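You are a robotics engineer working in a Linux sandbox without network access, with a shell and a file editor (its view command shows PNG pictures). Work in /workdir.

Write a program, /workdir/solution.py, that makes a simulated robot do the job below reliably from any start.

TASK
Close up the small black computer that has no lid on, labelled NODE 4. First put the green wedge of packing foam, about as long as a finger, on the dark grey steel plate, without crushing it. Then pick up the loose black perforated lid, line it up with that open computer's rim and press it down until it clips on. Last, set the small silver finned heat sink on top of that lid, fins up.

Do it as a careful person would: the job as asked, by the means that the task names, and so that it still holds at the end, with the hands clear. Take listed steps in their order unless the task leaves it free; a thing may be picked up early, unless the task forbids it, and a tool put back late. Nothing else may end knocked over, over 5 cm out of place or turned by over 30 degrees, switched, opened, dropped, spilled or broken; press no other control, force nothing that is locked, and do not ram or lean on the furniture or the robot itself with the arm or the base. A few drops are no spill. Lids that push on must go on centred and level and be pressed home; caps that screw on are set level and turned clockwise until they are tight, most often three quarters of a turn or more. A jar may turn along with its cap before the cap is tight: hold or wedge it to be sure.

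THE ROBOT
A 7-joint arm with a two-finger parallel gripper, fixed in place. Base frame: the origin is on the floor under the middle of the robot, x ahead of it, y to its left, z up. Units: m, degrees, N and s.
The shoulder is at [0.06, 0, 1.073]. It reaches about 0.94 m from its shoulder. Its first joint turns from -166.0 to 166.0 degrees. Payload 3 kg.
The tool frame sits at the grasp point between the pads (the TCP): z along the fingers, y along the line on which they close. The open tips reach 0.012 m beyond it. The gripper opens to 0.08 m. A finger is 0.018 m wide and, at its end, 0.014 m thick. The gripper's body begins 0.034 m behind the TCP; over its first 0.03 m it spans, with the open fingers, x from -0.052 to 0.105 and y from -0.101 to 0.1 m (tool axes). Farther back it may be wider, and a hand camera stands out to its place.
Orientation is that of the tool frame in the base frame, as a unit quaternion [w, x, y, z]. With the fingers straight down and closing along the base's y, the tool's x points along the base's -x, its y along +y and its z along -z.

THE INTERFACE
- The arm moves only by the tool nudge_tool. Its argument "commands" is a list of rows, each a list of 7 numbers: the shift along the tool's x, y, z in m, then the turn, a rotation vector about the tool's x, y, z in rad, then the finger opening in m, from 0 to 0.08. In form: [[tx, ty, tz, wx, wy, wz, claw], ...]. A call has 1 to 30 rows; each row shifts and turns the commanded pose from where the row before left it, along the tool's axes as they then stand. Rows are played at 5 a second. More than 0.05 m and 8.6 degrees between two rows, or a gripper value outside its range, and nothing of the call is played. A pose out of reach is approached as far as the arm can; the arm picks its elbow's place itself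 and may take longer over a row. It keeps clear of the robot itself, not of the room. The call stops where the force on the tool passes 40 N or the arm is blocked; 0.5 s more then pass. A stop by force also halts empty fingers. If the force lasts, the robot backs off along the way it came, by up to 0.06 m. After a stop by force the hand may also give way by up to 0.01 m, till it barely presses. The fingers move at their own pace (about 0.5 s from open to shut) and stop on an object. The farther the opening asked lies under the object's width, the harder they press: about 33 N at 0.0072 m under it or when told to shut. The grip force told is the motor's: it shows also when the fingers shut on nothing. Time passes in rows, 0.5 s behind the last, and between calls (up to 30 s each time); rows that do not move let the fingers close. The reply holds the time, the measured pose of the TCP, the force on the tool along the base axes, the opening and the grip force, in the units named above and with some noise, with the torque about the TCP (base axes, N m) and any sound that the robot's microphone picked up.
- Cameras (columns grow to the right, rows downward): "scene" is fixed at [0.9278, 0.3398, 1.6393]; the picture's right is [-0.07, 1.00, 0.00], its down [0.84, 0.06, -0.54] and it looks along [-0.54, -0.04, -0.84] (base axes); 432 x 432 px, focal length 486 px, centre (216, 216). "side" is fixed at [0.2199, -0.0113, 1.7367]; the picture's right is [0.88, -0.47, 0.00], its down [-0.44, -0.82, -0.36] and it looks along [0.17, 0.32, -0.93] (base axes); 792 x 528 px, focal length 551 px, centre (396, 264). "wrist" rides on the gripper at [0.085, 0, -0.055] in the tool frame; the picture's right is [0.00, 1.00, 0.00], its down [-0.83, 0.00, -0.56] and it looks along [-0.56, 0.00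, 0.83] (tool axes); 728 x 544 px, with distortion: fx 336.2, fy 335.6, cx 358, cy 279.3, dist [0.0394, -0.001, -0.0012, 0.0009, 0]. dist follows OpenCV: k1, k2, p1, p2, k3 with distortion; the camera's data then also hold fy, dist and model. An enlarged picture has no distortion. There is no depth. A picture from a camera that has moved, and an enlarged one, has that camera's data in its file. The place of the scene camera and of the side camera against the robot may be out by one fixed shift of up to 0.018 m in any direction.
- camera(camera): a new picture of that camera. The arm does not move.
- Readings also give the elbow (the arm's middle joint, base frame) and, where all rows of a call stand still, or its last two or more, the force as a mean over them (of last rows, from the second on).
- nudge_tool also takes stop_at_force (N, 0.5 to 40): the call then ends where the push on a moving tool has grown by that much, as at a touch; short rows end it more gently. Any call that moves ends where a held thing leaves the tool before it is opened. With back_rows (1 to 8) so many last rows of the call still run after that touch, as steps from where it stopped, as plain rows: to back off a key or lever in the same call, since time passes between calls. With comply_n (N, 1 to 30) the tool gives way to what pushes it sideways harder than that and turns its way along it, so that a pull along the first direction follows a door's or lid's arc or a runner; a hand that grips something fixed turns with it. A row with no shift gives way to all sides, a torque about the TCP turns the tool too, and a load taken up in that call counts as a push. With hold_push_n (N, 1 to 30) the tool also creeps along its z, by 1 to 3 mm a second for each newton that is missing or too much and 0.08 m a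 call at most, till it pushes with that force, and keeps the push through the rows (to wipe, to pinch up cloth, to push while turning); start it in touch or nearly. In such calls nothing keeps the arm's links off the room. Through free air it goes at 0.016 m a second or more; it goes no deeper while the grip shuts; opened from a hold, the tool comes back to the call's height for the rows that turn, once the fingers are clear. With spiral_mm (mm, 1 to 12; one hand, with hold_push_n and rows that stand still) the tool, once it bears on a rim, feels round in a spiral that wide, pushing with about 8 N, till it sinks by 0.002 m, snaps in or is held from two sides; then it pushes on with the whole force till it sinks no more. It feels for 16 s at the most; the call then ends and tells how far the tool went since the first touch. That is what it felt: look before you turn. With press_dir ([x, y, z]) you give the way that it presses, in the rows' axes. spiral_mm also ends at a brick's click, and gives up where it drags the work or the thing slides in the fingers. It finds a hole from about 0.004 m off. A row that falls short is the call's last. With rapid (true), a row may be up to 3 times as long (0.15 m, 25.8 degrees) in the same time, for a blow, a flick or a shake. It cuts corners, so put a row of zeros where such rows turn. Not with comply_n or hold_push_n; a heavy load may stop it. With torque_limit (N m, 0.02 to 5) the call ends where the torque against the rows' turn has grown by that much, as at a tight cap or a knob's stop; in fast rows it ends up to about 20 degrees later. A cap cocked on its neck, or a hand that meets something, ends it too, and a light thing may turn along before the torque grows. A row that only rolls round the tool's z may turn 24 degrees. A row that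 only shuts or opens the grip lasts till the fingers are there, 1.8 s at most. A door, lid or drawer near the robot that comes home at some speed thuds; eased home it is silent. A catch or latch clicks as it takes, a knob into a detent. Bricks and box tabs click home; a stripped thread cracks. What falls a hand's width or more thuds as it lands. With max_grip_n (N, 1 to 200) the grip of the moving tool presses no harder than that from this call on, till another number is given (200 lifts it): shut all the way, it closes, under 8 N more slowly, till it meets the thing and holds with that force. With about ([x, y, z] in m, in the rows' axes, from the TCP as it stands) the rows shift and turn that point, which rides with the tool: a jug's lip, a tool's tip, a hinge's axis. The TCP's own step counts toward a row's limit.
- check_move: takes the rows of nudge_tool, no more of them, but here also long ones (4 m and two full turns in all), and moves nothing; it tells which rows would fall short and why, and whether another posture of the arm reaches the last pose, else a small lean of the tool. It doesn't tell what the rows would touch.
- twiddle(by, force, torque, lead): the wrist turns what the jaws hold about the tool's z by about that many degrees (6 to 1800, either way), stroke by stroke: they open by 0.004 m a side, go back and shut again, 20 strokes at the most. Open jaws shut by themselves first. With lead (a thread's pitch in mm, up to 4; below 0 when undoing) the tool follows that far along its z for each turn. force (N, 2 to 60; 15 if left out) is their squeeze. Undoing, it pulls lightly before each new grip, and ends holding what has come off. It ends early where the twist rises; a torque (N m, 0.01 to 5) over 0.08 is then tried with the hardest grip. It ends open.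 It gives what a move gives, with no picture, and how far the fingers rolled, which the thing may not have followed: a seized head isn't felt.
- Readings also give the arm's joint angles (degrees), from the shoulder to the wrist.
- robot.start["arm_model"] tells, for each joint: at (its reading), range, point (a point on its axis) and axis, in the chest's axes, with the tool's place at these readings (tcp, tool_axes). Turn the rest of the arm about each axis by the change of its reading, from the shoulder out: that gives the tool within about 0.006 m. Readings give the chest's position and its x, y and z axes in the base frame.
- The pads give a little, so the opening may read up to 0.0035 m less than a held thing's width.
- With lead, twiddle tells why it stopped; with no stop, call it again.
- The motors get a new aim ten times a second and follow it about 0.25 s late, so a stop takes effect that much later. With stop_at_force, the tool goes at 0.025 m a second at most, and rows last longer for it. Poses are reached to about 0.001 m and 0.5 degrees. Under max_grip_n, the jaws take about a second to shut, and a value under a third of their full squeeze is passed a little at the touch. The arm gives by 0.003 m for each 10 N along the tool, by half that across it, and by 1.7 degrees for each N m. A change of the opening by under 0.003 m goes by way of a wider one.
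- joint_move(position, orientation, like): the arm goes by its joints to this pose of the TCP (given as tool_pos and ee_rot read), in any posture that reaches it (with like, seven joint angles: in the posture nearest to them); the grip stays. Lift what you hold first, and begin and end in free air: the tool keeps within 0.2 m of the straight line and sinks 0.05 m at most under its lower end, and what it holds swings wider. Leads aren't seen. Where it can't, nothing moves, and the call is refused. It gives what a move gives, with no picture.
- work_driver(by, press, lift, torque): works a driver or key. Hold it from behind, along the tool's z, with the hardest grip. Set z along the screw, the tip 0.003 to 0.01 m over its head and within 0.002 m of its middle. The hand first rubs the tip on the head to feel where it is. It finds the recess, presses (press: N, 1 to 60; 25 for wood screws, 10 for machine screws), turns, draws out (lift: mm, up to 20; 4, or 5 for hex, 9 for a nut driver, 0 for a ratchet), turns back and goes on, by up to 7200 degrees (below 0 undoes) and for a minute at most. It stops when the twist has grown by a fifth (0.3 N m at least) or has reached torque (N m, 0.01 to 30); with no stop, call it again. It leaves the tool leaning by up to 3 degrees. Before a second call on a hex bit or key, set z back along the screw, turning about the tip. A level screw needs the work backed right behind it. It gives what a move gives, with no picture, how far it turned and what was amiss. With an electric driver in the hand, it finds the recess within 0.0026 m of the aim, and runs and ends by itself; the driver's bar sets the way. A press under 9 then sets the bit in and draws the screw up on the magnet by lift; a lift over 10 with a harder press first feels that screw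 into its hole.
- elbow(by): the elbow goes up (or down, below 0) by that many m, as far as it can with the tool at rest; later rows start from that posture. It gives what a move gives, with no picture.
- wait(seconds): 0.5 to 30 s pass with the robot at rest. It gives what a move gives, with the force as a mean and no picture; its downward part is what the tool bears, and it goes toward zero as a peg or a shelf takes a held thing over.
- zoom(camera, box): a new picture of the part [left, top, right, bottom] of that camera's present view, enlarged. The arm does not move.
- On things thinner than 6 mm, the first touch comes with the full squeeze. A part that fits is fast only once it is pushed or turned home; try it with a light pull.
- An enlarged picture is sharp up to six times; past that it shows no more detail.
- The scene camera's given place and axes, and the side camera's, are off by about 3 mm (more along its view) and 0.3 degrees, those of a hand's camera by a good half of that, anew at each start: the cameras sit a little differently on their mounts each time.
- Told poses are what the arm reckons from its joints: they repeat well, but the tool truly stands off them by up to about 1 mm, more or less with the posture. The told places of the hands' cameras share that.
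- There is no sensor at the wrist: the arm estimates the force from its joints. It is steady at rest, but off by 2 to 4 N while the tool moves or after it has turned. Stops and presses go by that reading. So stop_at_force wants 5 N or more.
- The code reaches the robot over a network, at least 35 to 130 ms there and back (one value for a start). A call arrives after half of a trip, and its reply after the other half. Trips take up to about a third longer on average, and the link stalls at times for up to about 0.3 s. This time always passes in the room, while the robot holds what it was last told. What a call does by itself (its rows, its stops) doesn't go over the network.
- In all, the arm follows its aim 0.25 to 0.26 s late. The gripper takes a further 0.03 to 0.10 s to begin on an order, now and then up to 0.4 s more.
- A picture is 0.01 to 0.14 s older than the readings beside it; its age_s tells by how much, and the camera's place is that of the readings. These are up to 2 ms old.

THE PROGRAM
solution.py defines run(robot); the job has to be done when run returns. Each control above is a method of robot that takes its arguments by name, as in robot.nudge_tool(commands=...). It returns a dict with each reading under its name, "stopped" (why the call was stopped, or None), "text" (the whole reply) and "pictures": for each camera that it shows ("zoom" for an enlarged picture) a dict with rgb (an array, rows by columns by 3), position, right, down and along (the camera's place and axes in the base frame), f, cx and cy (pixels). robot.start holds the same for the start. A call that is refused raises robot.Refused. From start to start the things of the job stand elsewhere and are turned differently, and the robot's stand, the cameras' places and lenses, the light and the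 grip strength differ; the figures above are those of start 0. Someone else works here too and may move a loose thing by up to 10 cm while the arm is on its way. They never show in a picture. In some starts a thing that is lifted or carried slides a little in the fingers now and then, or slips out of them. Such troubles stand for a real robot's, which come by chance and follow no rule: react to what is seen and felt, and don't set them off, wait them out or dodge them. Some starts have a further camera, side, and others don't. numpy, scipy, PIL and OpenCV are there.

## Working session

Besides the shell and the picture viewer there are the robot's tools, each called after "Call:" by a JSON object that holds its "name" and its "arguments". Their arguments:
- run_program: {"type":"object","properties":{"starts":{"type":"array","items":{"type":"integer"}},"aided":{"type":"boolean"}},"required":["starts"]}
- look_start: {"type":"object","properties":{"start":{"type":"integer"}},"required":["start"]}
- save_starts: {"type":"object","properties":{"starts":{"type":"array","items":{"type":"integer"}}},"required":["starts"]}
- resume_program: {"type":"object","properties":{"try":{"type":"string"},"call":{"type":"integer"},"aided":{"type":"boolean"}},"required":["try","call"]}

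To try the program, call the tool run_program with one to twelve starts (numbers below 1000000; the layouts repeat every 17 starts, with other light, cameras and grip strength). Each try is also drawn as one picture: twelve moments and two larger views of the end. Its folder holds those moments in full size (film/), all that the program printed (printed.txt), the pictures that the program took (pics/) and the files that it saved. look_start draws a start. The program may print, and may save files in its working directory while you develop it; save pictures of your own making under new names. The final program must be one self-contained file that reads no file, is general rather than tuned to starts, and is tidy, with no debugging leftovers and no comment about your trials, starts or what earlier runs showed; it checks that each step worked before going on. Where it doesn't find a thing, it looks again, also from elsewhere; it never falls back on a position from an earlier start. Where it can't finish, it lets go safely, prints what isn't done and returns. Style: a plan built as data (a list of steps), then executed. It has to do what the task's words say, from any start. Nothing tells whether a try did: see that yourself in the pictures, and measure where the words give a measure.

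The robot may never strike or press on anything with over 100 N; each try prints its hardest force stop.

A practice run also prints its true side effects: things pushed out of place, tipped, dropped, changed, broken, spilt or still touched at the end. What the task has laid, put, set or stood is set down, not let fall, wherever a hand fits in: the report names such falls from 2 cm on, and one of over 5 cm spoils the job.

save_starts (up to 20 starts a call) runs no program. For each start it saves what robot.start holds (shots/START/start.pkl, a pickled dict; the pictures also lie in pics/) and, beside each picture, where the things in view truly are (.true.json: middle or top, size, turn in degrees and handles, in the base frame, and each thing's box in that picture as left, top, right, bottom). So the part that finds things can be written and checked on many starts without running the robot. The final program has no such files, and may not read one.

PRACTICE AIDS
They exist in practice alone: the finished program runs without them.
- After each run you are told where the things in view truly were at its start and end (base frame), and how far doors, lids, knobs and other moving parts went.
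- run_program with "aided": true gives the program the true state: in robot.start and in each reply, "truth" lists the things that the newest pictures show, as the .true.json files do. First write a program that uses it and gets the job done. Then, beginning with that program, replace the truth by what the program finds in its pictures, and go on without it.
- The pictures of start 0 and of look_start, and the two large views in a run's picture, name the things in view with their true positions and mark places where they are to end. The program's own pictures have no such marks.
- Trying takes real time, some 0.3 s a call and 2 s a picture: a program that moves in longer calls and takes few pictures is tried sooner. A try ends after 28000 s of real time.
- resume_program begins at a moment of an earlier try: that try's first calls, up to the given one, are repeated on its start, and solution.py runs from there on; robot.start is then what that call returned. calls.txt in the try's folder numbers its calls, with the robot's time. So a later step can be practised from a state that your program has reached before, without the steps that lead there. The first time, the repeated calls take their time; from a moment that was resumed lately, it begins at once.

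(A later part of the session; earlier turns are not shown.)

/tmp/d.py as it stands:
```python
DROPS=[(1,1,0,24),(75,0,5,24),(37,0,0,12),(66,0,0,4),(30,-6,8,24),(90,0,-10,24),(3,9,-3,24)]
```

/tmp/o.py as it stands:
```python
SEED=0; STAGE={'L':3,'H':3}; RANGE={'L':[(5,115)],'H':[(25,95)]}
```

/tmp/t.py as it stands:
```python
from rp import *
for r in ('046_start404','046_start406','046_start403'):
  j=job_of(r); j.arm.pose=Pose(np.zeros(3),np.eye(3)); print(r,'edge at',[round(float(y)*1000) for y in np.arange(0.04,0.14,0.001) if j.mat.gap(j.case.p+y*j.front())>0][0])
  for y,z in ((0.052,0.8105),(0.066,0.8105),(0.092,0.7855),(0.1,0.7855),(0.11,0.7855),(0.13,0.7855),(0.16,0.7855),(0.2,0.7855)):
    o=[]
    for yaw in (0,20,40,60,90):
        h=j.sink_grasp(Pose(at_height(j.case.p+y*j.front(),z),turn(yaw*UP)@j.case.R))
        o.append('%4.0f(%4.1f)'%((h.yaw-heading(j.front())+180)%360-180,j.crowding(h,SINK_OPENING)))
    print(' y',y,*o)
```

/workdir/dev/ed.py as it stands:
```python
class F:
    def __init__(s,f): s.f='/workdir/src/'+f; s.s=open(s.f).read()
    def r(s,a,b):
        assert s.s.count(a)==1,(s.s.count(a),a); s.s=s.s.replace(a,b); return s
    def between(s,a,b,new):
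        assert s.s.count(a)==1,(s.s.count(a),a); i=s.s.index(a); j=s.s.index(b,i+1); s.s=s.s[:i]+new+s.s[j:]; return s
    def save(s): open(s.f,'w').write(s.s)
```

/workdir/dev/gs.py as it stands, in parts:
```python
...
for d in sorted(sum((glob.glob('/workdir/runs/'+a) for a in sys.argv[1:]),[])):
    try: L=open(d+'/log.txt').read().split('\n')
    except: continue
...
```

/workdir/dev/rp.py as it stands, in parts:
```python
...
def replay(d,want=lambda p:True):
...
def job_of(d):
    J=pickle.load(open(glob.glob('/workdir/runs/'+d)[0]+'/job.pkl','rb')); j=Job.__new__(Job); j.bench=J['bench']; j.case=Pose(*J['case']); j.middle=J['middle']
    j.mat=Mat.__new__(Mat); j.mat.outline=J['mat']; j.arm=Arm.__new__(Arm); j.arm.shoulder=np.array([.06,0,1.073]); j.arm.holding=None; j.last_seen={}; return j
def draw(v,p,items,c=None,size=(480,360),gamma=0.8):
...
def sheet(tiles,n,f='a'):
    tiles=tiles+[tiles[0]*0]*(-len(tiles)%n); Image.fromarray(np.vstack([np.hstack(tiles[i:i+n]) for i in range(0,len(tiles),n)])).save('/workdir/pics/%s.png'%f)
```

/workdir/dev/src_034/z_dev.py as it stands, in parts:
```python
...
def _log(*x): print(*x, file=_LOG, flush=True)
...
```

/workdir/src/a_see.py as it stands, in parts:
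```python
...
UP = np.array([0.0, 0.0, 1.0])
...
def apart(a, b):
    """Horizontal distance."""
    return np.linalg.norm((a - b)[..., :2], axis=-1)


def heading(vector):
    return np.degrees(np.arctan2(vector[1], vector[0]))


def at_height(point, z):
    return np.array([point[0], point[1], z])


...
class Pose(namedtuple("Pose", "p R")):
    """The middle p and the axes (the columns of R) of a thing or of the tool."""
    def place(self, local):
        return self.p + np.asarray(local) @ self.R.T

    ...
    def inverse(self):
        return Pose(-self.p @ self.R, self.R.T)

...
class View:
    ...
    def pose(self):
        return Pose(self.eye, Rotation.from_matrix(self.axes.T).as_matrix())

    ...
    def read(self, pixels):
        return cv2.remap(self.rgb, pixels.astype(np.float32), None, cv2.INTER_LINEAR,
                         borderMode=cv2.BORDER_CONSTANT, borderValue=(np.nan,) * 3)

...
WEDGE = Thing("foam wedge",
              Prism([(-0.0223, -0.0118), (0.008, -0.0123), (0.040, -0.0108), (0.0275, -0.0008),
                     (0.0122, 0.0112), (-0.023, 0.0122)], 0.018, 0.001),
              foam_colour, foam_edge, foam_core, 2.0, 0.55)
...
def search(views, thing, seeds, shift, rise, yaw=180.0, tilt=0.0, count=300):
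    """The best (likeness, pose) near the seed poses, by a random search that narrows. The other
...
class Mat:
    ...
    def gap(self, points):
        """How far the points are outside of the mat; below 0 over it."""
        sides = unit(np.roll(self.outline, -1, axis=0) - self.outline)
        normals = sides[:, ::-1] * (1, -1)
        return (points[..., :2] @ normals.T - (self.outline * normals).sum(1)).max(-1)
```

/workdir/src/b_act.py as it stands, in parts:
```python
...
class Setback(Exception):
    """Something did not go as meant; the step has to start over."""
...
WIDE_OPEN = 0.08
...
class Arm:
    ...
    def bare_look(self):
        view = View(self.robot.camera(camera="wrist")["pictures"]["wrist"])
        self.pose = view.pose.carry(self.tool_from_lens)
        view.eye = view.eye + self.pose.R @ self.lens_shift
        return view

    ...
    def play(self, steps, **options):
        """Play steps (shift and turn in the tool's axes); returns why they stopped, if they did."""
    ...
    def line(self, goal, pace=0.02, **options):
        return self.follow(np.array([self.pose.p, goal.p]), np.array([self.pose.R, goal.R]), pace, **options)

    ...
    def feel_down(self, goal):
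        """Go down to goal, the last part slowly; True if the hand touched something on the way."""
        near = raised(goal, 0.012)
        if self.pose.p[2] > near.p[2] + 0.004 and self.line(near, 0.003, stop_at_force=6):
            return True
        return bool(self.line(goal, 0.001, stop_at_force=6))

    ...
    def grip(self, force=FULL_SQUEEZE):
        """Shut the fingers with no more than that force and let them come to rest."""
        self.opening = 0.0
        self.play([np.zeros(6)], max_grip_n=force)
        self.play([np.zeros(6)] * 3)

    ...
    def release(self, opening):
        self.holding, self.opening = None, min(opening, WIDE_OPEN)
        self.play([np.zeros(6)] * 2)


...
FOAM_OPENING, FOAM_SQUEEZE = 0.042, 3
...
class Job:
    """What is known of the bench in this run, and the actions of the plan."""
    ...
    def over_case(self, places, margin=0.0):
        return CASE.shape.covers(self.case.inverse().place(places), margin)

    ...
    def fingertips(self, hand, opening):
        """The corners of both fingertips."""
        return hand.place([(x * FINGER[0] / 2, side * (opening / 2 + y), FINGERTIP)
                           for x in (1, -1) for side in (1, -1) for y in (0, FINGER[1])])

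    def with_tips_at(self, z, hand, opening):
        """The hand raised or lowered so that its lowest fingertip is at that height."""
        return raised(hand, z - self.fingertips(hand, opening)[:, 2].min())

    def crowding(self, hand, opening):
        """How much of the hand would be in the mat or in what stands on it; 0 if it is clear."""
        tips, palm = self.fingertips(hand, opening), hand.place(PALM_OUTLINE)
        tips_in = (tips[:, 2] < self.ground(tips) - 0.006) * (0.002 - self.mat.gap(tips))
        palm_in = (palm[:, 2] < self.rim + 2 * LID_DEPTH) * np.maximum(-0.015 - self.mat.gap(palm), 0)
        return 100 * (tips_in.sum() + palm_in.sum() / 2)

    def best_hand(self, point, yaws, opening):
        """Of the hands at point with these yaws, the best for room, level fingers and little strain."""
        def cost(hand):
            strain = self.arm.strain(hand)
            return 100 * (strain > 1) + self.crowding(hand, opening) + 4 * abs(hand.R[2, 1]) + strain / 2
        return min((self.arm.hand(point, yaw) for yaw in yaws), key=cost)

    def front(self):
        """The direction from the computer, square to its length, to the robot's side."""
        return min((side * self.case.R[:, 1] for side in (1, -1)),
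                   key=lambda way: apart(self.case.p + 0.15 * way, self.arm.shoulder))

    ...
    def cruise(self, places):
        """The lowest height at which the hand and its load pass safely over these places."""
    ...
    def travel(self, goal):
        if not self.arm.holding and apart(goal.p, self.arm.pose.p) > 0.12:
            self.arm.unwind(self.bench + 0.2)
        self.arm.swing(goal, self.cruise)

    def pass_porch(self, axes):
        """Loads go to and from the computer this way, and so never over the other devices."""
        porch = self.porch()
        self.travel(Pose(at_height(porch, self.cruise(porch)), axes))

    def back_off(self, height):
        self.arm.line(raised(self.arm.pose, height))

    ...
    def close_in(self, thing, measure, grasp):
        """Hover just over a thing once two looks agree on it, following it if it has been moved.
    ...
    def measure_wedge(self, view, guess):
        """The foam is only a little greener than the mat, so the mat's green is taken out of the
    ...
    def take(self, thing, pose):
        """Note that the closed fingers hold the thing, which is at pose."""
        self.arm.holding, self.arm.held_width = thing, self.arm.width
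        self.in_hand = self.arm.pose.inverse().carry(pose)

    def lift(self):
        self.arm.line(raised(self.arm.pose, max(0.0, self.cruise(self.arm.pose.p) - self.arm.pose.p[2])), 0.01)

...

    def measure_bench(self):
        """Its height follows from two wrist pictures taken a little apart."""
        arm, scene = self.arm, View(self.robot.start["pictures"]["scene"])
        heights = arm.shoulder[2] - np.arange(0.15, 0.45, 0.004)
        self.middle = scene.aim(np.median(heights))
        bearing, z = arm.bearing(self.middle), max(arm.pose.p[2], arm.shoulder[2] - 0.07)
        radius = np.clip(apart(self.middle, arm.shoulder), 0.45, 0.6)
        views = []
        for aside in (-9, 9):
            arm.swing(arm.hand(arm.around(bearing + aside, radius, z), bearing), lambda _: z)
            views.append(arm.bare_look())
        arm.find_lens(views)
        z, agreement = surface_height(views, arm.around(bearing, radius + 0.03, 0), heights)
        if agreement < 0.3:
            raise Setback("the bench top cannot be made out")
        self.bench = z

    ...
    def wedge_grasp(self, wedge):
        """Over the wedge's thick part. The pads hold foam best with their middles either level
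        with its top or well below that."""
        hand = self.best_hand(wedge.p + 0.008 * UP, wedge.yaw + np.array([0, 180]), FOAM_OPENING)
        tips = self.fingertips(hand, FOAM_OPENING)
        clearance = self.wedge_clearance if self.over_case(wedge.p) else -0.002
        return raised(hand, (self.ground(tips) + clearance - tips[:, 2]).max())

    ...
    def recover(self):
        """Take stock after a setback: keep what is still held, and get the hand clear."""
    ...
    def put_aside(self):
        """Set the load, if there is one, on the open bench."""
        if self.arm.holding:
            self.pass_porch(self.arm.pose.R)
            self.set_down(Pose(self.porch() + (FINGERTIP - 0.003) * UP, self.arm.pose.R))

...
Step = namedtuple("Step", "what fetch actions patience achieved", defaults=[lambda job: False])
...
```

```bash
cd /workdir/dev && cat > /tmp/e.py <<'E'
from ed import F
F('b_act.py').r("[heading(self.front())]","[heading(-self.front())]").save()
E
python3 - < /tmp/e.py; python3 - < /tmp/t.py | head -18; cd ..; echo "SEED=1; STAGE={'W':3}; RANGE={'W':[(0,110)]}" > /tmp/o.py; ./build.sh /tmp/o.py dev/sab_all.py
```

```text
046_start404 edge at 98
 y 0.052    0( 0.0)    0( 0.0)    0( 0.0)    0( 0.0)    0( 0.0)
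 y 0.066    0( 0.0)   20( 0.0)    0( 0.0)  150( 0.0)    0( 0.0)
 y 0.092    0(10.2)    0(10.2)    0(10.2)    0(10.2)    0(10.2)
 y 0.1    0( 5.7)   20( 6.4)    0( 5.7)    0( 5.7)    0( 5.7)
 y 0.11    0( 0.7)    0( 0.7)    0( 0.7)    0( 0.7)    0( 0.7)
 y 0.13    0( 0.0)   20( 0.1)    0( 0.0)    0( 0.0)    0( 0.0)
 y 0.16    0( 0.0)   20( 0.0)   40( 0.3)  -30( 0.1)    0( 0.0)
 y 0.2   90( 0.0)  110( 0.0)  130( 0.0)  150( 0.0)    0( 0.0)
046_start406 edge at 78
 y 0.052    0( 0.0)    0( 0.0)    0( 0.0)    0( 0.0)    0( 0.0)
 y 0.066    0( 0.0)   20( 0.0)    0( 0.0)  150( 0.0)    0( 0.0)
 y 0.092    0( 0.3)    0( 0.3)    0( 0.3)    0( 0.3)    0( 0.3)
 y 0.1    0( 0.0)    0( 0.0)    0( 0.0)    0( 0.0)    0( 0.0)
 y 0.11    0( 0.0)   20( 0.6)    0( 0.0)    0( 0.0)    0( 0.0)
 y 0.13    0( 0.0)   20( 0.0)   40( 0.9)  -30( 0.5)    0( 0.0)
 y 0.16    0( 0.0)   20( 0.0)  130( 0.0)  -30( 0.0)    0( 0.0)
 y 0.2   90( 0.0)  110( 0.0)  130( 0.0)  150( 0.0)    0( 0.0)
1556 solution.py
```

Call:
{"name": "run_program", "arguments": {"starts": [411,412,413,414,415,416], "aided": true}}

```text
start 411: the program ran to its end; ended at 456 s after 337 calls; force stops 0; side effects: none; picture: runs/047_start411/film.png
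truly, at the start (base frame, m): foam wedge middle [0.746, 0.34, 0.835], turned -91.0 degrees; steel plate middle [0.668, -0.116, 0.782], turned -106.0 degrees; studded computer middle [0.76, 0.333, 0.817], turned 87.0 degrees; heat sink middle [0.544, 0.454, 0.785], turned -164.0 degrees; black computer lid middle [0.48, 0.3, 0.782], turned -90.0 degrees; torn card scrap middle [0.808, 0.096, 0.783], its own corners [[0.802, 0.134, 0.783], [0.771, 0.09, 0.791], [0.819, 0.061, 0.786], [0.848, 0.104, 0.784]], 100% lying open
truly, at the end (base frame, m): foam wedge middle [0.675, -0.114, 0.794], turned -140.0 degrees; steel plate middle [0.668, -0.116, 0.782], turned -106.0 degrees; studded computer middle [0.761, 0.339, 0.817], turned 81.0 degrees; heat sink middle [0.761, 0.339, 0.838], turned 171.0 degrees; black computer lid middle [0.761, 0.339, 0.831], turned -99.0 degrees
truly, parts that move: node 4 power button slides from 0 (shut) to 1 (open) mm: -0 at the start, -0 to -0 on the way, -0 at the end; node 2 cooling fan turns from 0 (shut) to 360 (open) degrees: -0 at the start, -0 to -0 on the way, -0 at the end; router reset button slides from 0 (shut) to 1 (open) mm: -0 at the start, -0 to -0 on the way, -0 at the end; node 3 power button slides from 0 (shut) to 1 (open) mm: -0 at the start, -0 to -0 on the way, -0 at the end; power strip switch turns from -11 (shut) to 11 (open) degrees: -11 at the start, -11 to -11 on the way, -11 at the end
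DROP W 6 # 26 (x-13 y8 z0.830 yaw-28 tilt37)
  SB 41 the fingers missed the foam wedge
DROP W 36 # 57 (x3 y47 z0.830 yaw-88 tilt31)
DROP W 72 # 80 (x-4 y87 z0.806 yaw52 tilt52)
  SB 99 the foam wedge does not stay where it was seen
  SB 115 the foam wedge does not stay where it was seen
  SB 138 the foam wedge is not wholly on the plate
  SB 188 the open computer was not where it had been
Done: the wedge is on the plate, the lid is clipped on and the heat sink stands on it.
clock 452.6 calls 335 bench 0.7796 lens [-0.3134  0.1777 -0.4752]

start 412: the program ran to its end; ended at 549 s after 344 calls; force stops 0; side effects: foam wedge tipped; foam wedge was dropped, not set down; foam wedge was let fall 5 cm into its place; picture: runs/047_start412/film.png
truly, at the start (base frame, m): foam wedge middle [0.534, 0.591, 0.835], turned -46.0 degrees; steel plate middle [0.684, 0.171, 0.782], turned -30.0 degrees; studded computer middle [0.549, 0.596, 0.817], turned 132.0 degrees; heat sink middle [0.254, 0.702, 0.785], turned 111.0 degrees; black computer lid middle [0.375, 0.375, 0.782], turned -45.0 degrees; router power plug middle [0.468, 0.624, 0.813], turned -47.0 degrees; node 3 power button middle [0.447, 0.684, 0.82], slid to -0.0 (shut 0.0, open 0.001); mini router middle [0.483, 0.663, 0.817], turned -47.0 degrees; memory card middle [0.457, 0.702, 0.809], turned -137.0 degrees; black computer lid middle [0.428, 0.732, 0.831], turned 133.0 degrees
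truly, at the end (base frame, m): foam wedge middle [0.488, 0.524, 0.798], turned -44.0 degrees; steel plate middle [0.684, 0.171, 0.782], turned -30.0 degrees; studded computer middle [0.543, 0.573, 0.817], turned 136.0 degrees; heat sink middle [0.254, 0.702, 0.785], turned 111.0 degrees; black computer lid middle [0.375, 0.375, 0.782], turned -45.0 degrees; router power plug middle [0.468, 0.624, 0.813], turned -47.0 degrees; mini router middle [0.484, 0.663, 0.817], turned -47.0 degrees; adapter lead plug middle [0.597, 0.58, 0.813], turned 136.0 degrees
truly, parts that move: node 3 power button slides from 0 (shut) to 1 (open) mm: -0 at the start, -0 to -0 on the way, -0 at the end; node 2 cooling fan turns from 0 (shut) to 360 (open) degrees: -0 at the start, -0 to -0 on the way, 0 at the end; node 4 power button slides from 0 (shut) to 1 (open) mm: -0 at the start, -0 to -0 on the way, -0 at the end; router reset button slides from 0 (shut) to 1 (open) mm: -0 at the start, -0 to -0 on the way, -0 at the end
DROP W 62 # 27 (x4 y61 z0.814 yaw3 tilt0)
  SB 42 the fingers missed the foam wedge
  SB 54 the fingers missed the foam wedge
  SB 68 the fingers missed the foam wedge
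  SB 80 the fingers missed the foam wedge
  SB 96 the fingers missed the foam wedge
  SB 112 the fingers missed the foam wedge
  SB 124 the fingers missed the foam wedge
  SB 137 the fingers missed the foam wedge
  SB 149 the fingers missed the foam wedge
  SB 164 the fingers missed the foam wedge
  SB 180 the foam wedge does not stay where it was seen
  SB 192 the fingers missed the foam wedge
  SB 205 the fingers missed the foam wedge
  SB 218 the fingers missed the foam wedge
  SB 231 the fingers missed the foam wedge
  SB 246 the fingers missed the foam wedge
  SB 262 the fingers missed the foam wedge
  SB 275 the fingers missed the foam wedge
  SB 287 the fingers missed the foam wedge
  SB 299 the fingers missed the foam wedge
  SB 311 the fingers missed the foam wedge
  SB 326 the fingers missed the foam wedge
  SB 339 the fingers missed the foam wedge
Not done: put the foam wedge on the steel plate; clip the lid onto the open computer; see that the lid is on; set the heat sink on the lid, fins up; take the hand away.
clock 547.2 calls 342 bench 0.7805 lens [-3.2197  0.644   0.6234]

start 413: the program ran to its end; ended at 547 s after 326 calls; force stops 1, the hardest at 40 N; side effects: pc4 was pushed out of place; picture: runs/047_start413/film.png
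truly, at the start (base frame, m): foam wedge middle [0.796, 0.14, 0.835], turned -91.0 degrees; steel plate middle [0.528, -0.33, 0.782], turned 46.0 degrees; studded computer middle [0.81, 0.133, 0.817], turned 87.0 degrees; heat sink middle [0.436, 0.379, 0.785], turned -73.0 degrees; black computer lid middle [0.53, 0.1, 0.782], turned -90.0 degrees; node 4 power button middle [0.789, 0.086, 0.82], slid to -0.0 (shut 0.0, open 0.001); torn card scrap middle [0.858, -0.104, 0.783], its own corners [[0.852, -0.066, 0.783], [0.821, -0.11, 0.791], [0.869, -0.139, 0.786], [0.898, -0.096, 0.784]], 100% lying open; adapter lead plug middle [0.851, 0.096, 0.813], turned 87.0 degrees; dark foam shaving middle [0.891, -0.029, 0.781], turned -90.0 degrees
truly, at the end (base frame, m): foam wedge middle [0.619, 0.137, 0.789], turned 169.0 degrees; steel plate middle [0.528, -0.33, 0.782], turned 46.0 degrees; studded computer middle [0.513, -0.293, 0.799], turned 36.0 degrees; heat sink middle [0.436, 0.379, 0.785], turned -73.0 degrees; black computer lid middle [0.53, 0.1, 0.782], turned -90.0 degrees; router power plug middle [0.772, 0.21, 0.813], turned -92.0 degrees; mini router middle [0.811, 0.227, 0.817], turned -92.0 degrees
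truly, parts that move: node 4 power button slides from 0 (shut) to 1 (open) mm: -0 at the start, -0 to -0 on the way, -0 at the end; node 3 power button slides from 0 (shut) to 1 (open) mm: -0 at the start, -0 to -0 on the way, -0 at the end; node 2 cooling fan turns from 0 (shut) to 360 (open) degrees: -0 at the start, -0 to -0 on the way, -0 at the end; router reset button slides from 0 (shut) to 1 (open) mm: -0 at the start, -0 to -0 on the way, -0 at the end; test key slides from 0 (shut) to 2 (open) mm: -0 at the start, -0 to -0 on the way, -0 at the end
DROP W 91 # 26 (x-8 y104 z0.798 yaw19 tilt90)
DROP W 12 # 45 (x4 y59 z0.811 yaw-10 tilt90)
  SB 60 the fingers missed the foam wedge
DROP W 57 # 76 (x3 y64 z0.811 yaw1 tilt90)
  SB 114 the foam wedge is not to be seen on the plate
  SB 137 the foam wedge is not to be seen on the plate
  SB 158 the foam wedge is not to be seen on the plate
  SB 195 the foam wedge is not to be seen on the plate
  SB 208 the fingers lost their hold on the foam wedge
  SB 223 the fingers missed the foam wedge
  SB 235 the fingers missed the foam wedge
  SB 279 the steel plate is nowhere to be seen
  SB 314 the steel plate is nowhere to be seen
Not done: put the foam wedge on the steel plate; clip the lid onto the open computer; see that the lid is on; set the heat sink on the lid, fins up; take the hand away.
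clock 542.7 calls 324 bench 0.7814 lens [-1.6199  1.9751 -1.1569]

start 414: the program ran to its end; ended at 771 s after 327 calls; force stops 0; side effects: foam wedge was dropped, not set down; foam wedge was let fall 6 cm into its place; picture: runs/047_start414/film.png
truly, at the start (base frame, m): foam wedge middle [0.696, 0.34, 0.835], turned -91.0 degrees; steel plate middle [0.335, 0.125, 0.782], turned 120.0 degrees; studded computer middle [0.71, 0.333, 0.817], turned 87.0 degrees; heat sink middle [0.584, 0.537, 0.785], turned -51.0 degrees; black computer lid middle [0.43, 0.3, 0.782], turned -90.0 degrees; torn card scrap middle [0.758, 0.096, 0.783], its own corners [[0.752, 0.134, 0.783], [0.721, 0.09, 0.791], [0.769, 0.061, 0.786], [0.798, 0.104, 0.784]], 100% lying open; node 4 power button middle [0.689, 0.286, 0.82], slid to -0.0 (shut 0.0, open 0.001)
truly, at the end (base frame, m): foam wedge middle [0.608, 0.348, 0.789], turned -88.0 degrees; steel plate middle [0.335, 0.125, 0.782], turned 120.0 degrees; studded computer middle [0.71, 0.333, 0.817], turned 87.0 degrees; heat sink middle [0.584, 0.537, 0.785], turned -51.0 degrees; black computer lid middle [0.43, 0.3, 0.782], turned -90.0 degrees; foam crumb middle [0.588, 0.152, 0.781], turned -139.0 degrees; router power plug middle [0.672, 0.41, 0.813], turned -92.0 degrees; mini router middle [0.711, 0.427, 0.817], turned -92.0 degrees; adapter lead plug middle [0.751, 0.296, 0.813], turned 87.0 degrees; black computer lid middle [0.72, 0.515, 0.83], turned 88.0 degrees; adapter lead plug middle [0.789, 0.386, 0.813], turned -92.0 degrees; studded computer middle [0.72, 0.515, 0.817], turned 88.0 degrees; adapter lead plug middle [0.762, 0.479, 0.813], turned 88.0 degrees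; clear computer lid middle [0.831, 0.363, 0.828], turned -92.0 degrees; node 2 cooling fan middle [0.832, 0.371, 0.823], turned to 0.0 degrees (shut 0.0, open 360.0); fan-cooled computer middle [0.83, 0.353, 0.817], turned -92.0 degrees
truly, parts that move: node 4 power button slides from 0 (shut) to 1 (open) mm: -0 at the start, -0 to -0 on the way, -0 at the end; node 2 cooling fan turns from 0 (shut) to 360 (open) degrees: -0 at the start, -0 to -0 on the way, 0 at the end; router reset button slides from 0 (shut) to 1 (open) mm: -0 at the start, -0 to -0 on the way, -0 at the end; node 3 power button slides from 0 (shut) to 1 (open) mm: -0 at the start, -0 to -0 on the way, -0 at the end
DROP W 103 # 26 (x10 y103 z0.789 yaw5 tilt0)
  SB 42 the fingers missed the foam wedge
  SB 55 the fingers missed the foam wedge
  SB 67 the fingers missed the foam wedge
  SB 79 the fingers missed the foam wedge
  SB 92 the fingers missed the foam wedge
  SB 105 the fingers missed the foam wedge
  SB 121 the fingers missed the foam wedge
  SB 134 the fingers missed the foam wedge
  SB 147 the fingers missed the foam wedge
  SB 159 the fingers missed the foam wedge
  SB 171 the fingers missed the foam wedge
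  SB 183 the fingers missed the foam wedge
  SB 196 the fingers missed the foam wedge
  SB 208 the fingers missed the foam wedge
  SB 221 the fingers missed the foam wedge
  SB 234 the fingers missed the foam wedge
  SB 246 the fingers missed the foam wedge
  SB 259 the fingers missed the foam wedge
  SB 271 the fingers missed the foam wedge
  SB 283 the fingers missed the foam wedge
  SB 296 the fingers missed the foam wedge
  SB 309 the fingers missed the foam wedge
  SB 322 the fingers missed the foam wedge
Not done: put the foam wedge on the steel plate; clip the lid onto the open computer; see that the lid is on; set the heat sink on the lid, fins up; take the hand away.
clock 767.0 calls 325 bench 0.7790 lens [-0.5886  0.484  -0.5797]

start 415: the program ran to its end; ended at 535 s after 325 calls; force stops 0; side effects: foam wedge tipped; foam wedge was dropped, not set down; foam wedge was let fall 6 cm into its place; picture: runs/047_start415/film.png
truly, at the start (base frame, m): foam wedge middle [0.21, 0.746, 0.835], turned -1.0 degrees; steel plate middle [0.532, 0.355, 0.782], turned 153.0 degrees; studded computer middle [0.217, 0.76, 0.817], turned 177.0 degrees; heat sink middle [0.177, 0.368, 0.785], turned -17.0 degrees; black computer lid middle [0.25, 0.48, 0.782], turned 0.0 degrees
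truly, at the end (base frame, m): foam wedge middle [0.213, 0.649, 0.789], turned 30.0 degrees; steel plate middle [0.532, 0.355, 0.782], turned 153.0 degrees; studded computer middle [0.217, 0.759, 0.817], turned 177.0 degrees; heat sink middle [0.177, 0.368, 0.785], turned -17.0 degrees; black computer lid middle [0.25, 0.48, 0.782], turned 0.0 degrees; router power plug middle [0.14, 0.722, 0.813], turned -2.0 degrees; mini router middle [0.123, 0.76, 0.817], turned -2.0 degrees
truly, parts that move: node 2 cooling fan turns from 0 (shut) to 360 (open) degrees: -0 at the start, -0 to -0 on the way, -0 at the end; node 3 power button slides from 0 (shut) to 1 (open) mm: -0 at the start, -0 to -0 on the way, -0 at the end; node 4 power button slides from 0 (shut) to 1 (open) mm: -0 at the start, -0 to -0 on the way, -0 at the end; router reset button slides from 0 (shut) to 1 (open) mm: -0 at the start, -0 to -0 on the way, -0 at the end
DROP W 76 # 26 (x-1 y112 z0.789 yaw33 tilt180)
  SB 42 the fingers missed the foam wedge
  SB 54 the fingers missed the foam wedge
  SB 67 the fingers missed the foam wedge
  SB 80 the fingers missed the foam wedge
  SB 92 the fingers missed the foam wedge
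  SB 104 the fingers missed the foam wedge
  SB 117 the fingers missed the foam wedge
  SB 129 the fingers missed the foam wedge
  SB 141 the fingers missed the foam wedge
  SB 154 the fingers missed the foam wedge
  SB 167 the fingers missed the foam wedge
  SB 180 the fingers missed the foam wedge
  SB 193 the fingers missed the foam wedge
  SB 205 the fingers missed the foam wedge
  SB 218 the fingers missed the foam wedge
  SB 231 the fingers missed the foam wedge
  SB 243 the fingers missed the foam wedge
  SB 255 the fingers missed the foam wedge
  SB 268 the fingers missed the foam wedge
  SB 281 the fingers missed the foam wedge
  SB 294 the fingers missed the foam wedge
  SB 307 the fingers missed the foam wedge
  SB 320 the fingers missed the foam wedge
Not done: put the foam wedge on the steel plate; clip the lid onto the open computer; see that the lid is on; set the heat sink on the lid, fins up; take the hand away.
clock 532.5 calls 323 bench 0.7795 lens [ 1.7651 -0.0692 -0.1609]

start 416: the program ran to its end; ended at 514 s after 337 calls; force stops 0; side effects: foam wedge tipped; foam wedge was let fall 3 cm into its place; picture: runs/047_start416/film.png
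truly, at the start (base frame, m): foam wedge middle [0.39, -0.696, 0.835], turned 179.0 degrees; steel plate middle [0.151, -0.26, 0.782], turned -87.0 degrees; studded computer middle [0.383, -0.71, 0.817], turned -3.0 degrees; heat sink middle [0.289, -0.546, 0.785], turned -177.0 degrees; black computer lid middle [0.35, -0.43, 0.782], turned -180.0 degrees; foam crumb middle [0.202, -0.588, 0.781], turned 131.0 degrees; node 4 power button middle [0.336, -0.689, 0.82], slid to -0.0 (shut 0.0, open 0.001); memory card middle [0.341, -0.708, 0.809], turned 87.0 degrees; router power plug middle [0.46, -0.672, 0.813], turned 178.0 degrees; adapter lead plug middle [0.346, -0.751, 0.813], turned -3.0 degrees; router reset button middle [0.447, -0.718, 0.819], slid to -0.0 (shut 0.0, open 0.001); mini router middle [0.477, -0.711, 0.817], turned 178.0 degrees; torn card scrap middle [0.146, -0.758, 0.783], its own corners [[0.184, -0.752, 0.783], [0.14, -0.721, 0.791], [0.111, -0.769, 0.786], [0.154, -0.798, 0.784]], 100% lying open; dark foam shaving middle [0.221, -0.791, 0.781], turned 180.0 degrees
truly, at the end (base frame, m): foam wedge middle [0.396, -0.621, 0.798], turned 179.0 degrees; steel plate middle [0.151, -0.26, 0.782], turned -87.0 degrees; studded computer middle [0.378, -0.695, 0.817], turned 2.0 degrees; heat sink middle [0.289, -0.546, 0.785], turned -177.0 degrees; black computer lid middle [0.35, -0.43, 0.782], turned -180.0 degrees; router power plug middle [0.46, -0.672, 0.813], turned 178.0 degrees
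truly, parts that move: node 4 power button slides from 0 (shut) to 1 (open) mm: -0 at the start, -0 to -0 on the way, -0 at the end; router reset button slides from 0 (shut) to 1 (open) mm: -0 at the start, -0 to -0 on the way, -0 at the end; node 3 power button slides from 0 (shut) to 1 (open) mm: -0 at the start, -0 to -0 on the way, -0 at the end; node 2 cooling fan turns from 0 (shut) to 360 (open) degrees: -0 at the start, -0 to -0 on the way, -0 at the end
DROP W 59 # 26 (x18 y59 z0.814 yaw-0 tilt0)
  SB 45 the fingers missed the foam wedge
  SB 57 the fingers missed the foam wedge
  SB 69 the fingers missed the foam wedge
  SB 81 the fingers missed the foam wedge
  SB 95 the fingers missed the foam wedge
  SB 109 the fingers missed the foam wedge
  SB 121 the fingers missed the foam wedge
  SB 133 the fingers missed the foam wedge
  SB 147 the fingers missed the foam wedge
  SB 161 the fingers missed the foam wedge
  SB 175 the fingers missed the foam wedge
  SB 187 the fingers missed the foam wedge
  SB 201 the fingers missed the foam wedge
  SB 213 the fingers missed the foam wedge
  SB 227 the fingers missed the foam wedge
  SB 239 the fingers missed the foam wedge
  SB 251 the fingers missed the foam wedge
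  SB 265 the fingers missed the foam wedge
  SB 279 the fingers missed the foam wedge
  SB 295 the fingers missed the foam wedge
  SB 307 the fingers missed the foam wedge
  SB 319 the fingers missed the foam wedge
  SB 332 the fingers missed the foam wedge
Not done: put the foam wedge on the steel plate; clip the lid onto the open computer; see that the lid is on; set the heat sink on the lid, fins up; take the hand away.
clock 511.5 calls 335 bench 0.7795 lens [ 2.9164 -1.925  -4.1187]
```

```bash
cd /workdir && dev/lg 047_start413 | awk '/#76 /{f=1} f{print; n++} n>62{exit}' | grep -v -e '^search' -e 'w 0.0 ' | cut -c1-200; cat > /tmp/t.py <<'E'
from rp import *
T=[]
for r,ns in (('047_start413',(80,100)),('047_start412',(30,40)),('047_start412',(60,66)),('047_start414',(30,40)),('047_start415',(30,40))):
  j=job_of(r)
  for p,v in list(replay(r,lambda p:ns[0]<p['n']<ns[1] and p['cam']=='wrist'))[:4]:
    j.case=Pose(*map(np.array,p['case'])); L=p['S']['W']
    q=j.measure_wedge(v,Pose(L[:3],np.eye(3)))
    T.append(draw(v,p,[(WEDGE,q)],size=(420,314)))
sheet(T[:12],4)
E
cd dev && python3 - < /tmp/t.py
```

```text
 #76 125.4 2 [0.7336,0.1402,0.8847] F [-0.6,0.8,-1.0] w 0.0115 0.0 W=[0.747,0.139,0.811,-92.0,90.0]
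== recover
 #80 129.0 2 [0.7336,0.1403,0.8846] F [-0.6,0.9,-0.5] w 0.015 0.0 
 #81 129.9 2 [0.7336,0.1403,0.8846] F [-0.5,0.9,-0.4] w 0.015 0.1 
== pick_wedge
 #82 131.2 3 [0.7538,0.1392,0.9172] F [1.1,-0.8,-1.3] w 0.0798 0.0 
measure_wedge -> ([0.7467 0.1427 0.8131] yaw -91.0 tilt 88.7)
 #84 133.3 3 [0.747,0.1421,0.8629] F [0.7,-0.4,-0.9] w 0.0798 0.0 
measure_wedge -> ([0.7464 0.1361 0.8179] yaw 87.4 tilt 88.8)
 #86 135.1 2 [0.746,0.1358,0.8617] F [0.4,-0.3,-1.3] w 0.0798 0.0 
 #87 139.0 2 [0.746,0.136,0.8615] F [-0.3,-0.3,-1.3] w 0.0416 0.2 
 #88 140.6 5 S6 [0.7464,0.1362,0.8512] F [0.4,0.6,1.6] w 0.0416 0.1 
 #89 144.0 14 S6 [0.7464,0.1361,0.8373] F [0.0,-1.1,-0.2] w 0.0416 0.0 
 #90 149.6 1 {'max_grip_n': 3} [0.7464,0.136,0.8375] F [0.0,-1.9,-0.1] w 0.0161 4.3 W=[0.745,0.14,0.811,-92.0,90.0] C=[0.784,0.137,0.817,87.0,0.0]
 #91 150.8 3 [0.7464,0.136,0.8375] F [-0.2,-1.5,-0.2] w 0.0161 4.8 
 #92 152.6 6 [0.746,0.1356,0.8825] F [0.3,-0.9,-1.4] w 0.0161 4.7 W=[0.743,0.14,0.855,-90.0,93.0] C=[0.783,0.137,0.86,87.0,3.0]
== lay_wedge
 #93 154.3 6 [0.6168,0.1434,0.8464] F [-1.1,-1.6,-2.0] w 0.0161 4.2 W=[0.614,0.147,0.819,-90.0,94.0] C=[0.654,0.145,0.824,87.0,3.0]
 #94 158.5 18 [0.5171,-0.3239,0.8667] F [0.6,-0.5,-0.9] w 0.0161 4.4 W=[0.518,-0.318,0.839,-131.0,95.0]
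 #96 162.2 14 [0.5184,-0.3225,0.8864] F [2.6,-3.8,0.2] w 0.0161 4.9 W=[0.525,-0.322,0.859,141.0,99.0]
 #98 'scene'}
 #99 166.2 14 [0.5225,-0.3242,0.8668] F [0.7,-0.3,-1.0] w 0.0161 4.7 W=[0.522,-0.318,0.84,-129.0,100.0]
 #101 167.7 3 [0.5291,-0.3315,0.8244] F [0.7,-1.3,-1.2] w 0.0159 4.0 W=[0.53,-0.326,0.796,-133.0,94.0]
 #102 170.5 15 S6 [0.5292,-0.3321,0.8178] F [-0.8,-0.5,0.0] w 0.0161 4.6 TOUCH W=[0.531,-0.328,0.791,-136.0,89.0]
 #103 171.7 2 [0.5292,-0.3321,0.8178] F [-0.7,-0.5,-0.7] w 0.038 0.0 W=[0.529,-0.325,0.79,-136.0,90.0]
 #104 173.3 5 [0.5289,-0.3312,0.8825] F [-1.6,-1.1,-1.2] w 0.038 0.0 
== check_wedge
 #105 174.9 2 [0.5288,-0.3313,0.8822] F [-2.4,-0.8,-0.2] w 0.0796 0.1 
measure_wedge -> ([ 0.5334 -0.3183 0.7861] yaw -136.1 tilt 76.2)
 #107 179.8 14 [0.5293,-0.3314,0.8823] F [0.2,-4.0,-0.2] w 0.0796 0.0 
 #109 184.6 14 [0.5489,-0.3606,0.8321] F [0.1,-0.9,0.6] w 0.0796 0.0 
 #110 185.5 2 [0.5488,-0.3609,0.8271] F [0.1,-0.8,-0.4] w 0.0796 0.0 
 #111 187.1 5 {'stop_at_force': 12} [0.5484,-0.3613,0.8202] F [-0.8,1.5,3.0] w 0.0796 0.1 W=[0.529,-0.326,0.79,-136.0,90.0]
 #112 191.2 24 {'stop_at_force': 12} [0.5319,-0.3432,0.8182] F [0.5,-1.5,1.5] w 0.0796 0.1 TOUCH W=[0.514,-0.309,0.789,-138.0,90.0]
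 #113 192.6 4 [0.5318,-0.3437,0.8727] F [0.8,0.9,0.1] w 0.0796 0.1 W=[0.514,-0.309,0.79,-138.0,90.0]
measure_wedge -> ([ 0.5116 -0.3034 0.7872] yaw -135.3 tilt 78.8)
!! Setback('the foam wedge is not to be seen on the plate')
== recover
 #115 194.4 2 [0.5317,-0.3436,0.8727] F [1.0,0.7,0.1] w 0.0796 0.0 
 #116 195.4 2 [0.5317,-0.3436,0.8727] F [1.0,0.7,0.1] w 0.0796 0.0 
== pick_wedge
 #117 196.4 2 [0.5252,-0.3276,0.8818] F [2.1,-1.6,0.0] w 0.0796 0.0 
measure_wedge -> ([ 0.5112 -0.3092 0.7933] yaw 41.8 tilt 87.1)
 #119 198.6 3 [0.5113,-0.3092,0.8353] F [1.1,0.3,-1.0] w 0.0796 0.0 
measure_wedge -> ([ 0.5105 -0.3116 0.7989] yaw 42.0 tilt 83.2)
 #121 200.3 2 [0.5105,-0.3113,0.8355] F [2.3,0.5,-0.3] w 0.0796 0.1 
 #122 203.5 2 [0.5106,-0.3113,0.8355] F [2.8,0.6,-0.5] w 0.0426 0.0 
 #123 206.7 12 S6 [0.5111,-0.3118,0.8059] F [-0.3,-1.8,1.5] w 0.0423 0.0 TOUCH W=[0.513,-0.309,0.79,-138.0,90.0]
 #124 207.7 2 [0.5111,-0.3118,0.8063] F [-0.3,-2.4,0.4] w 0.0426 0.0 
 #125 213.2 1 {'max_grip_n': 3} [0.5115,-0.3122,0.8068] F [-0.8,-3.1,0.0] w 0.0253 3.4 W=[0.51,-0.305,0.791,-138.0,90.0]
 #126 214.4 3 [0.5115,-0.3122,0.8068] F [-0.8,-3.1,0.0] w 0.0253 3.9 
 #127 215.8 4 [0.5107,-0.3119,0.8352] F [-0.9,-1.6,-2.2] w 0.0251 3.4 W=[0.51,-0.304,0.819,-136.0,93.0]
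== lay_wedge
 #128 217.0 3 [0.5296,-0.3318,0.8553] F [-2.7,-1.4,-0.7] w 0.0251 3.0 W=[0.528,-0.325,0.839,-132.0,93.0]
```

View /workdir/pics/a.png

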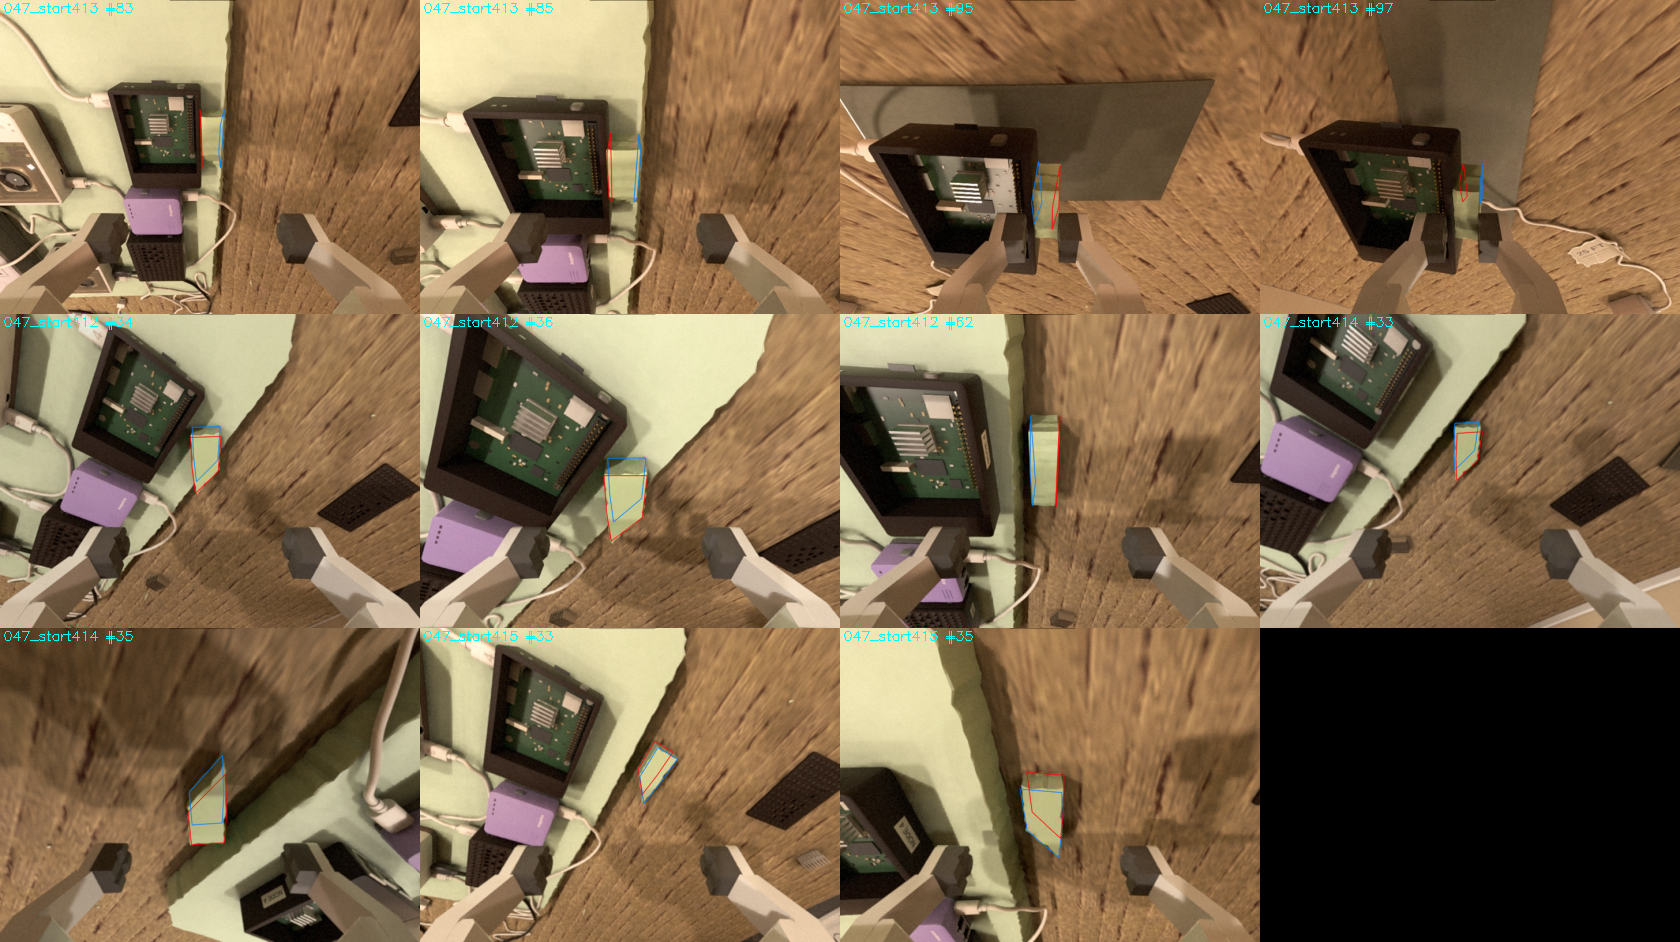

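```bash
cd /workdir && cat > dev/slips.py <<'E'
from rp import *
import re
out={}
n=0
for d in sorted(glob.glob('/workdir/runs/0*')):
    if not os.path.exists(d+'/job.pkl') or not os.path.exists(d+'/log.txt'): continue
    if 'DROP' in open(d+'/printed.txt').read() or 'measure_bench' not in open(d+'/log.txt').read(): continue
    r=os.path.basename(d)
    if r<sys.argv[1]: continue
    try: j=job_of(r)
    except Exception: continue
    n+=1
    S={}; pend=None
    for l in open(d+'/log.txt'):
        for k,v in re.findall(r'([WLH])=(\[[^\]]*\])',l): S[k]=np.array(eval(v))
        m=re.search(r'lost their hold on the (\w+)|the (\w+)[\w ]* (?:has )?slipped',l)
        if m: pend=[{'foam':'W','lid':'L','heat':'H'}[m.group(1) or m.group(2)],0]
        if pend and 'camera' in l:
            k=pend[0]; pend=None
            if k in S: out.setdefault(k,[]).append('%s:y%.0f,t%.0f'%(r.replace('_start','/'),(S[k][:3]-j.case.p)@j.front()*1000,S[k][4]))
            else: out.setdefault(k,[]).append(r.replace('_start','/')+':?')
print(n,'runs')
for k,v in out.items(): print(k,len(v),' '.join(v))
E
cd dev; python3 slips.py 015
```

```text
54 runs
W 34 016/0:y326,t0 016/1:y14,t9 016/1:y-2,t16 016/1:y-1,t8 016/1:y317,t90 016/1:y308,t0 016/2:y15,t13 016/4:y12,t16 016/5:y250,t1 016/5:y249,t1 016/5:y256,t0 016/9:y11,t53 016/9:y10,t38 016/9:y8,t39 016/9:y9,t46 017/1:y322,t0 017/1:y323,t0 017/1:y322,t0 017/1:y323,t1 017/11:y8,t41 017/11:y9,t40 017/11:y122,t44 017/15:y14,t19 017/15:y157,t0 017/15:y156,t0 017/15:y197,t0 017/15:y211,t0 017/15:y342,t0 021/11:y11,t42 035/107:y172,t0 043/207:y164,t0 044/212:y308,t0 045/212:y446,t0 045/230:y418,t0
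H 12 016/0:y263,t0 016/5:y272,t0 035/103:y181,t0 035/107:y256,t0 035/107:y148,t0 044/216:y259,t0 044/302:y201,t0 045/213:y207,t0 045/230:y276,t0 045/230:y144,t0 045/230:y156,t0 045/230:y180,t0
L 6 017/11:y3,t0 043/206:y5,t0 043/206:y-2,t0 043/210:y235,t0 044/213:y124,t0 045/246:y73,t0
```

```bash
cd /workdir/dev && cat > /tmp/e.py <<'E'
from ed import F
f=F('b_act.py')
f.between('    def wedge_grasp(self, wedge):','    def lay_wedge','''    def wedge_grasp(self, wedge):
        """Across the wedge's thick part or, where there is no room for that, along the edge of the
        mat. The fingers dip into the computer only if they cannot catch its wall between them."""
        hand = self.best_hand(wedge.p + 0.008 * UP, wedge.yaw + np.array([0, 180]), FOAM_OPENING)
        if self.over_case(wedge.p, 0.012):
            inside = self.over_case(self.fingertips(hand, FOAM_OPENING)[::2]).all()
            clearance = self.wedge_clearance if inside else max(self.wedge_clearance, 0.001)
            return self.with_tips_at(self.rim + clearance, hand, FOAM_OPENING)
        tips = (self.mat_top if wedge.p[2] > self.mat_top + 0.002 else self.bench) - 0.002
        hand = self.with_tips_at(tips, hand, FOAM_OPENING)
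        if not self.crowding(hand, FOAM_OPENING):
            return hand
        outward = self.front() * 0.004 * (self.misses % 3)
        hand = self.arm.hand(wedge.place((0.005, -0.003, 0)) + outward, heading(-self.front()))
        return self.with_tips_at(tips, hand, WIDE_OPEN)

    def pick_wedge(self):
        arm = self.arm
        self.last_seen.setdefault(WEDGE.name, self.case)
        wedge, hand = self.close_in(WEDGE, self.measure_wedge, self.wedge_grasp)
        span = np.ptp(wedge.place(WEDGE.shape.vertices) @ hand.R[:, 1])
        arm.release(max(FOAM_OPENING, span + 0.014))
        if arm.feel_down(hand):
            self.back_off(0.002 if self.over_case(wedge.p, 0.012) else 0.001)
        arm.grip(FOAM_SQUEEZE)
        if not 0.008 < arm.width < span + 0.008:
            self.misses += 1
            self.wedge_clearance = max(self.wedge_clearance - 0.0025, -0.008)
            raise Setback("the fingers missed the foam wedge")
        self.wedge_clearance = min(self.wedge_clearance, 0.0015)
        self.take(WEDGE, wedge)
        self.lift()

''')
f.r("        return self.width > 0.5 * self.held_width\n","        return self.width > 0.4 * min(self.held_width, 0.025)\n")
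f.r("        self.lid_misses = 0\n","        self.lid_misses = self.misses = 0\n")
f.save()
E
python3 - < /tmp/e.py; cat > sab_wedge.py <<'E'
# resume with the wedge still in the case; DROPS=[(y,x,yaw,low)] ; picks it up again after each drop
def _rel(job,k='W'):
    l=_C0.inverse().place(_S[k][:3]); return '(x%.0f y%.0f z%.3f a%.0f t%.0f)'%(l[0]*1000,(_S[k][:3]-_C0.p)@job.front()*1000,_S[k][2],(_S[k][3]+(214 if k=='W' and _S[k][4]<45 else 0)-_C0.yaw+90)%180-90,_S[k][4])
def _pick(job):
    why=[]
    for i in range(5):
        try:
            if i: job.recover()
            Job.pick_wedge(job); w=job.arm.width
            if job.mat.gap(job.arm.pose.p)<0.1: job.pass_porch(job.arm.pose.R)
            return True,why+['OK w%.0f/%.0f'%(w*1000,job.arm.width*1000)]
        except Setback as e: _log('!!',e); why.append(str(e).replace('the foam wedge','').replace('the fingers','').strip()[:9])
    job.recover(); return False,why
def _test(job):
    global _C0; _C0=job.case; a=job.arm; ok,_=_pick(job)
    for y,x,yaw,low in DROPS:
        way=job.front(); n0=_J['robot'].n
        if not ok: break
        if a.width>0.026 or _S['W'][4]>20 and 0:
            job.put_aside(); ok,_=_pick(job)
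        h=job.best_hand(_C0.p+(y*way+x*_C0.R[:,0])/1000,_C0.yaw+yaw+np.array([0,180]),0.04)
        p=at_height(h.p,job.cruise(h.p)); job.travel(Pose(p,h.R))
        if low: a.line(Pose(p-low/1000*UP,h.R))
        a.holding=None; a.opening=min(a.width+0.016,0.08); a.play([np.zeros(6)]*3); job.last_seen[WEDGE.name]=Pose(p,h.R); a.line(Pose(p,h.R)); a.bare_look()
        s=_rel(job); c0=_S['C'].copy(); ok,why=_pick(job)
        print('#%d'%n0,s,*why,'case moved %.0f'%(1000*apart(c0[:3],_S['C'][:3])) if apart(c0[:3],_S['C'][:3])>0.0015 else '', '' if ok else _rel(job))
    job.put_aside()
PLAN=[Step('test',None,[_test],1)]
E
cd ..; dev/lg 047_start414 1 30 | grep -n -e '==' -e '#' | head -20 | cut -c1-100; echo "DROPS=[(60,0,36,12),(58,0,0,12),(103,0,36,12),(97,0,0,12),(60,10,70,12),(92,0,-30,12),(48,0,36,12),(78,0,36,12),(30,0,36,5),(8,0,36,0)]" > /tmp/d.py; python3 dev/res.py 047_start414 13 3 /tmp/d.py dev/sab_wedge.py
```

```text
2:== measure_bench
3: #1 1.6 5 [0.4995,0.0962,1.0478] F [-0.1,0.4,-1.0] w 0.0799 0.0 
4: #3 3.5 6 [0.448,0.2268,1.0482] F [0.9,1.9,0.2] w 0.0799 0.0 
6:== measure_case
7: #5 'scene'}
8: #6 9.1 12 [0.7035,0.3304,0.9287] F [-4.1,3.3,-2.1] w 0.0799 0.1 
10: #8 10.4 2 [0.7096,0.3333,0.9272] F [-3.5,2.8,-2.7] w 0.0799 0.1 
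11: #10 11.7 3 [0.7103,0.3329,0.892] F [-4.0,4.0,-0.8] w 0.0799 0.1 
14:== spot_plate
15: #12 'scene'}
16:== pick_wedge
17: #13 13.7 2 [0.7104,0.3337,0.9184] F [-2.6,3.7,-3.0] w 0.0799 0.1 
19: #15 16.4 7 [0.693,0.3343,0.8805] F [-3.5,4.3,-3.5] w 0.0799 0.1 
21: #17 18.1 2 [0.6949,0.3331,0.8795] F [-3.0,5.3,-2.8] w 0.0799 0.1 
22: #18 19.3 2 [0.6949,0.3331,0.8796] F [-3.7,5.1,-2.9] w 0.0419 0.0 
23: #19 21.7 9 S6 [0.6945,0.3322,0.8569] F [-0.1,0.5,0.3] w 0.0419 0.1 
24: #20 25.1 14 S6 [0.6937,0.3329,0.8437] F [0.3,-1.5,0.7] w 0.0419 0.0 
25: #21 27.7 1 {'max_grip_n': 3} [0.6937,0.3329,0.8437] F [-0.1,-1.4,0.4] w 0.0202 1.2 W=[0.696,0.34
26: #22 28.9 3 [0.6937,0.3329,0.8437] F [0.2,-1.6,0.4] w 0.0203 1.0 
27: #23 30.3 4 [0.6938,0.3326,0.8657] F [-0.2,-0.7,-1.7] w 0.0203 1.2 W=[0.696,0.34,0.859,-92.0,9.0]
1587 solution.py
```

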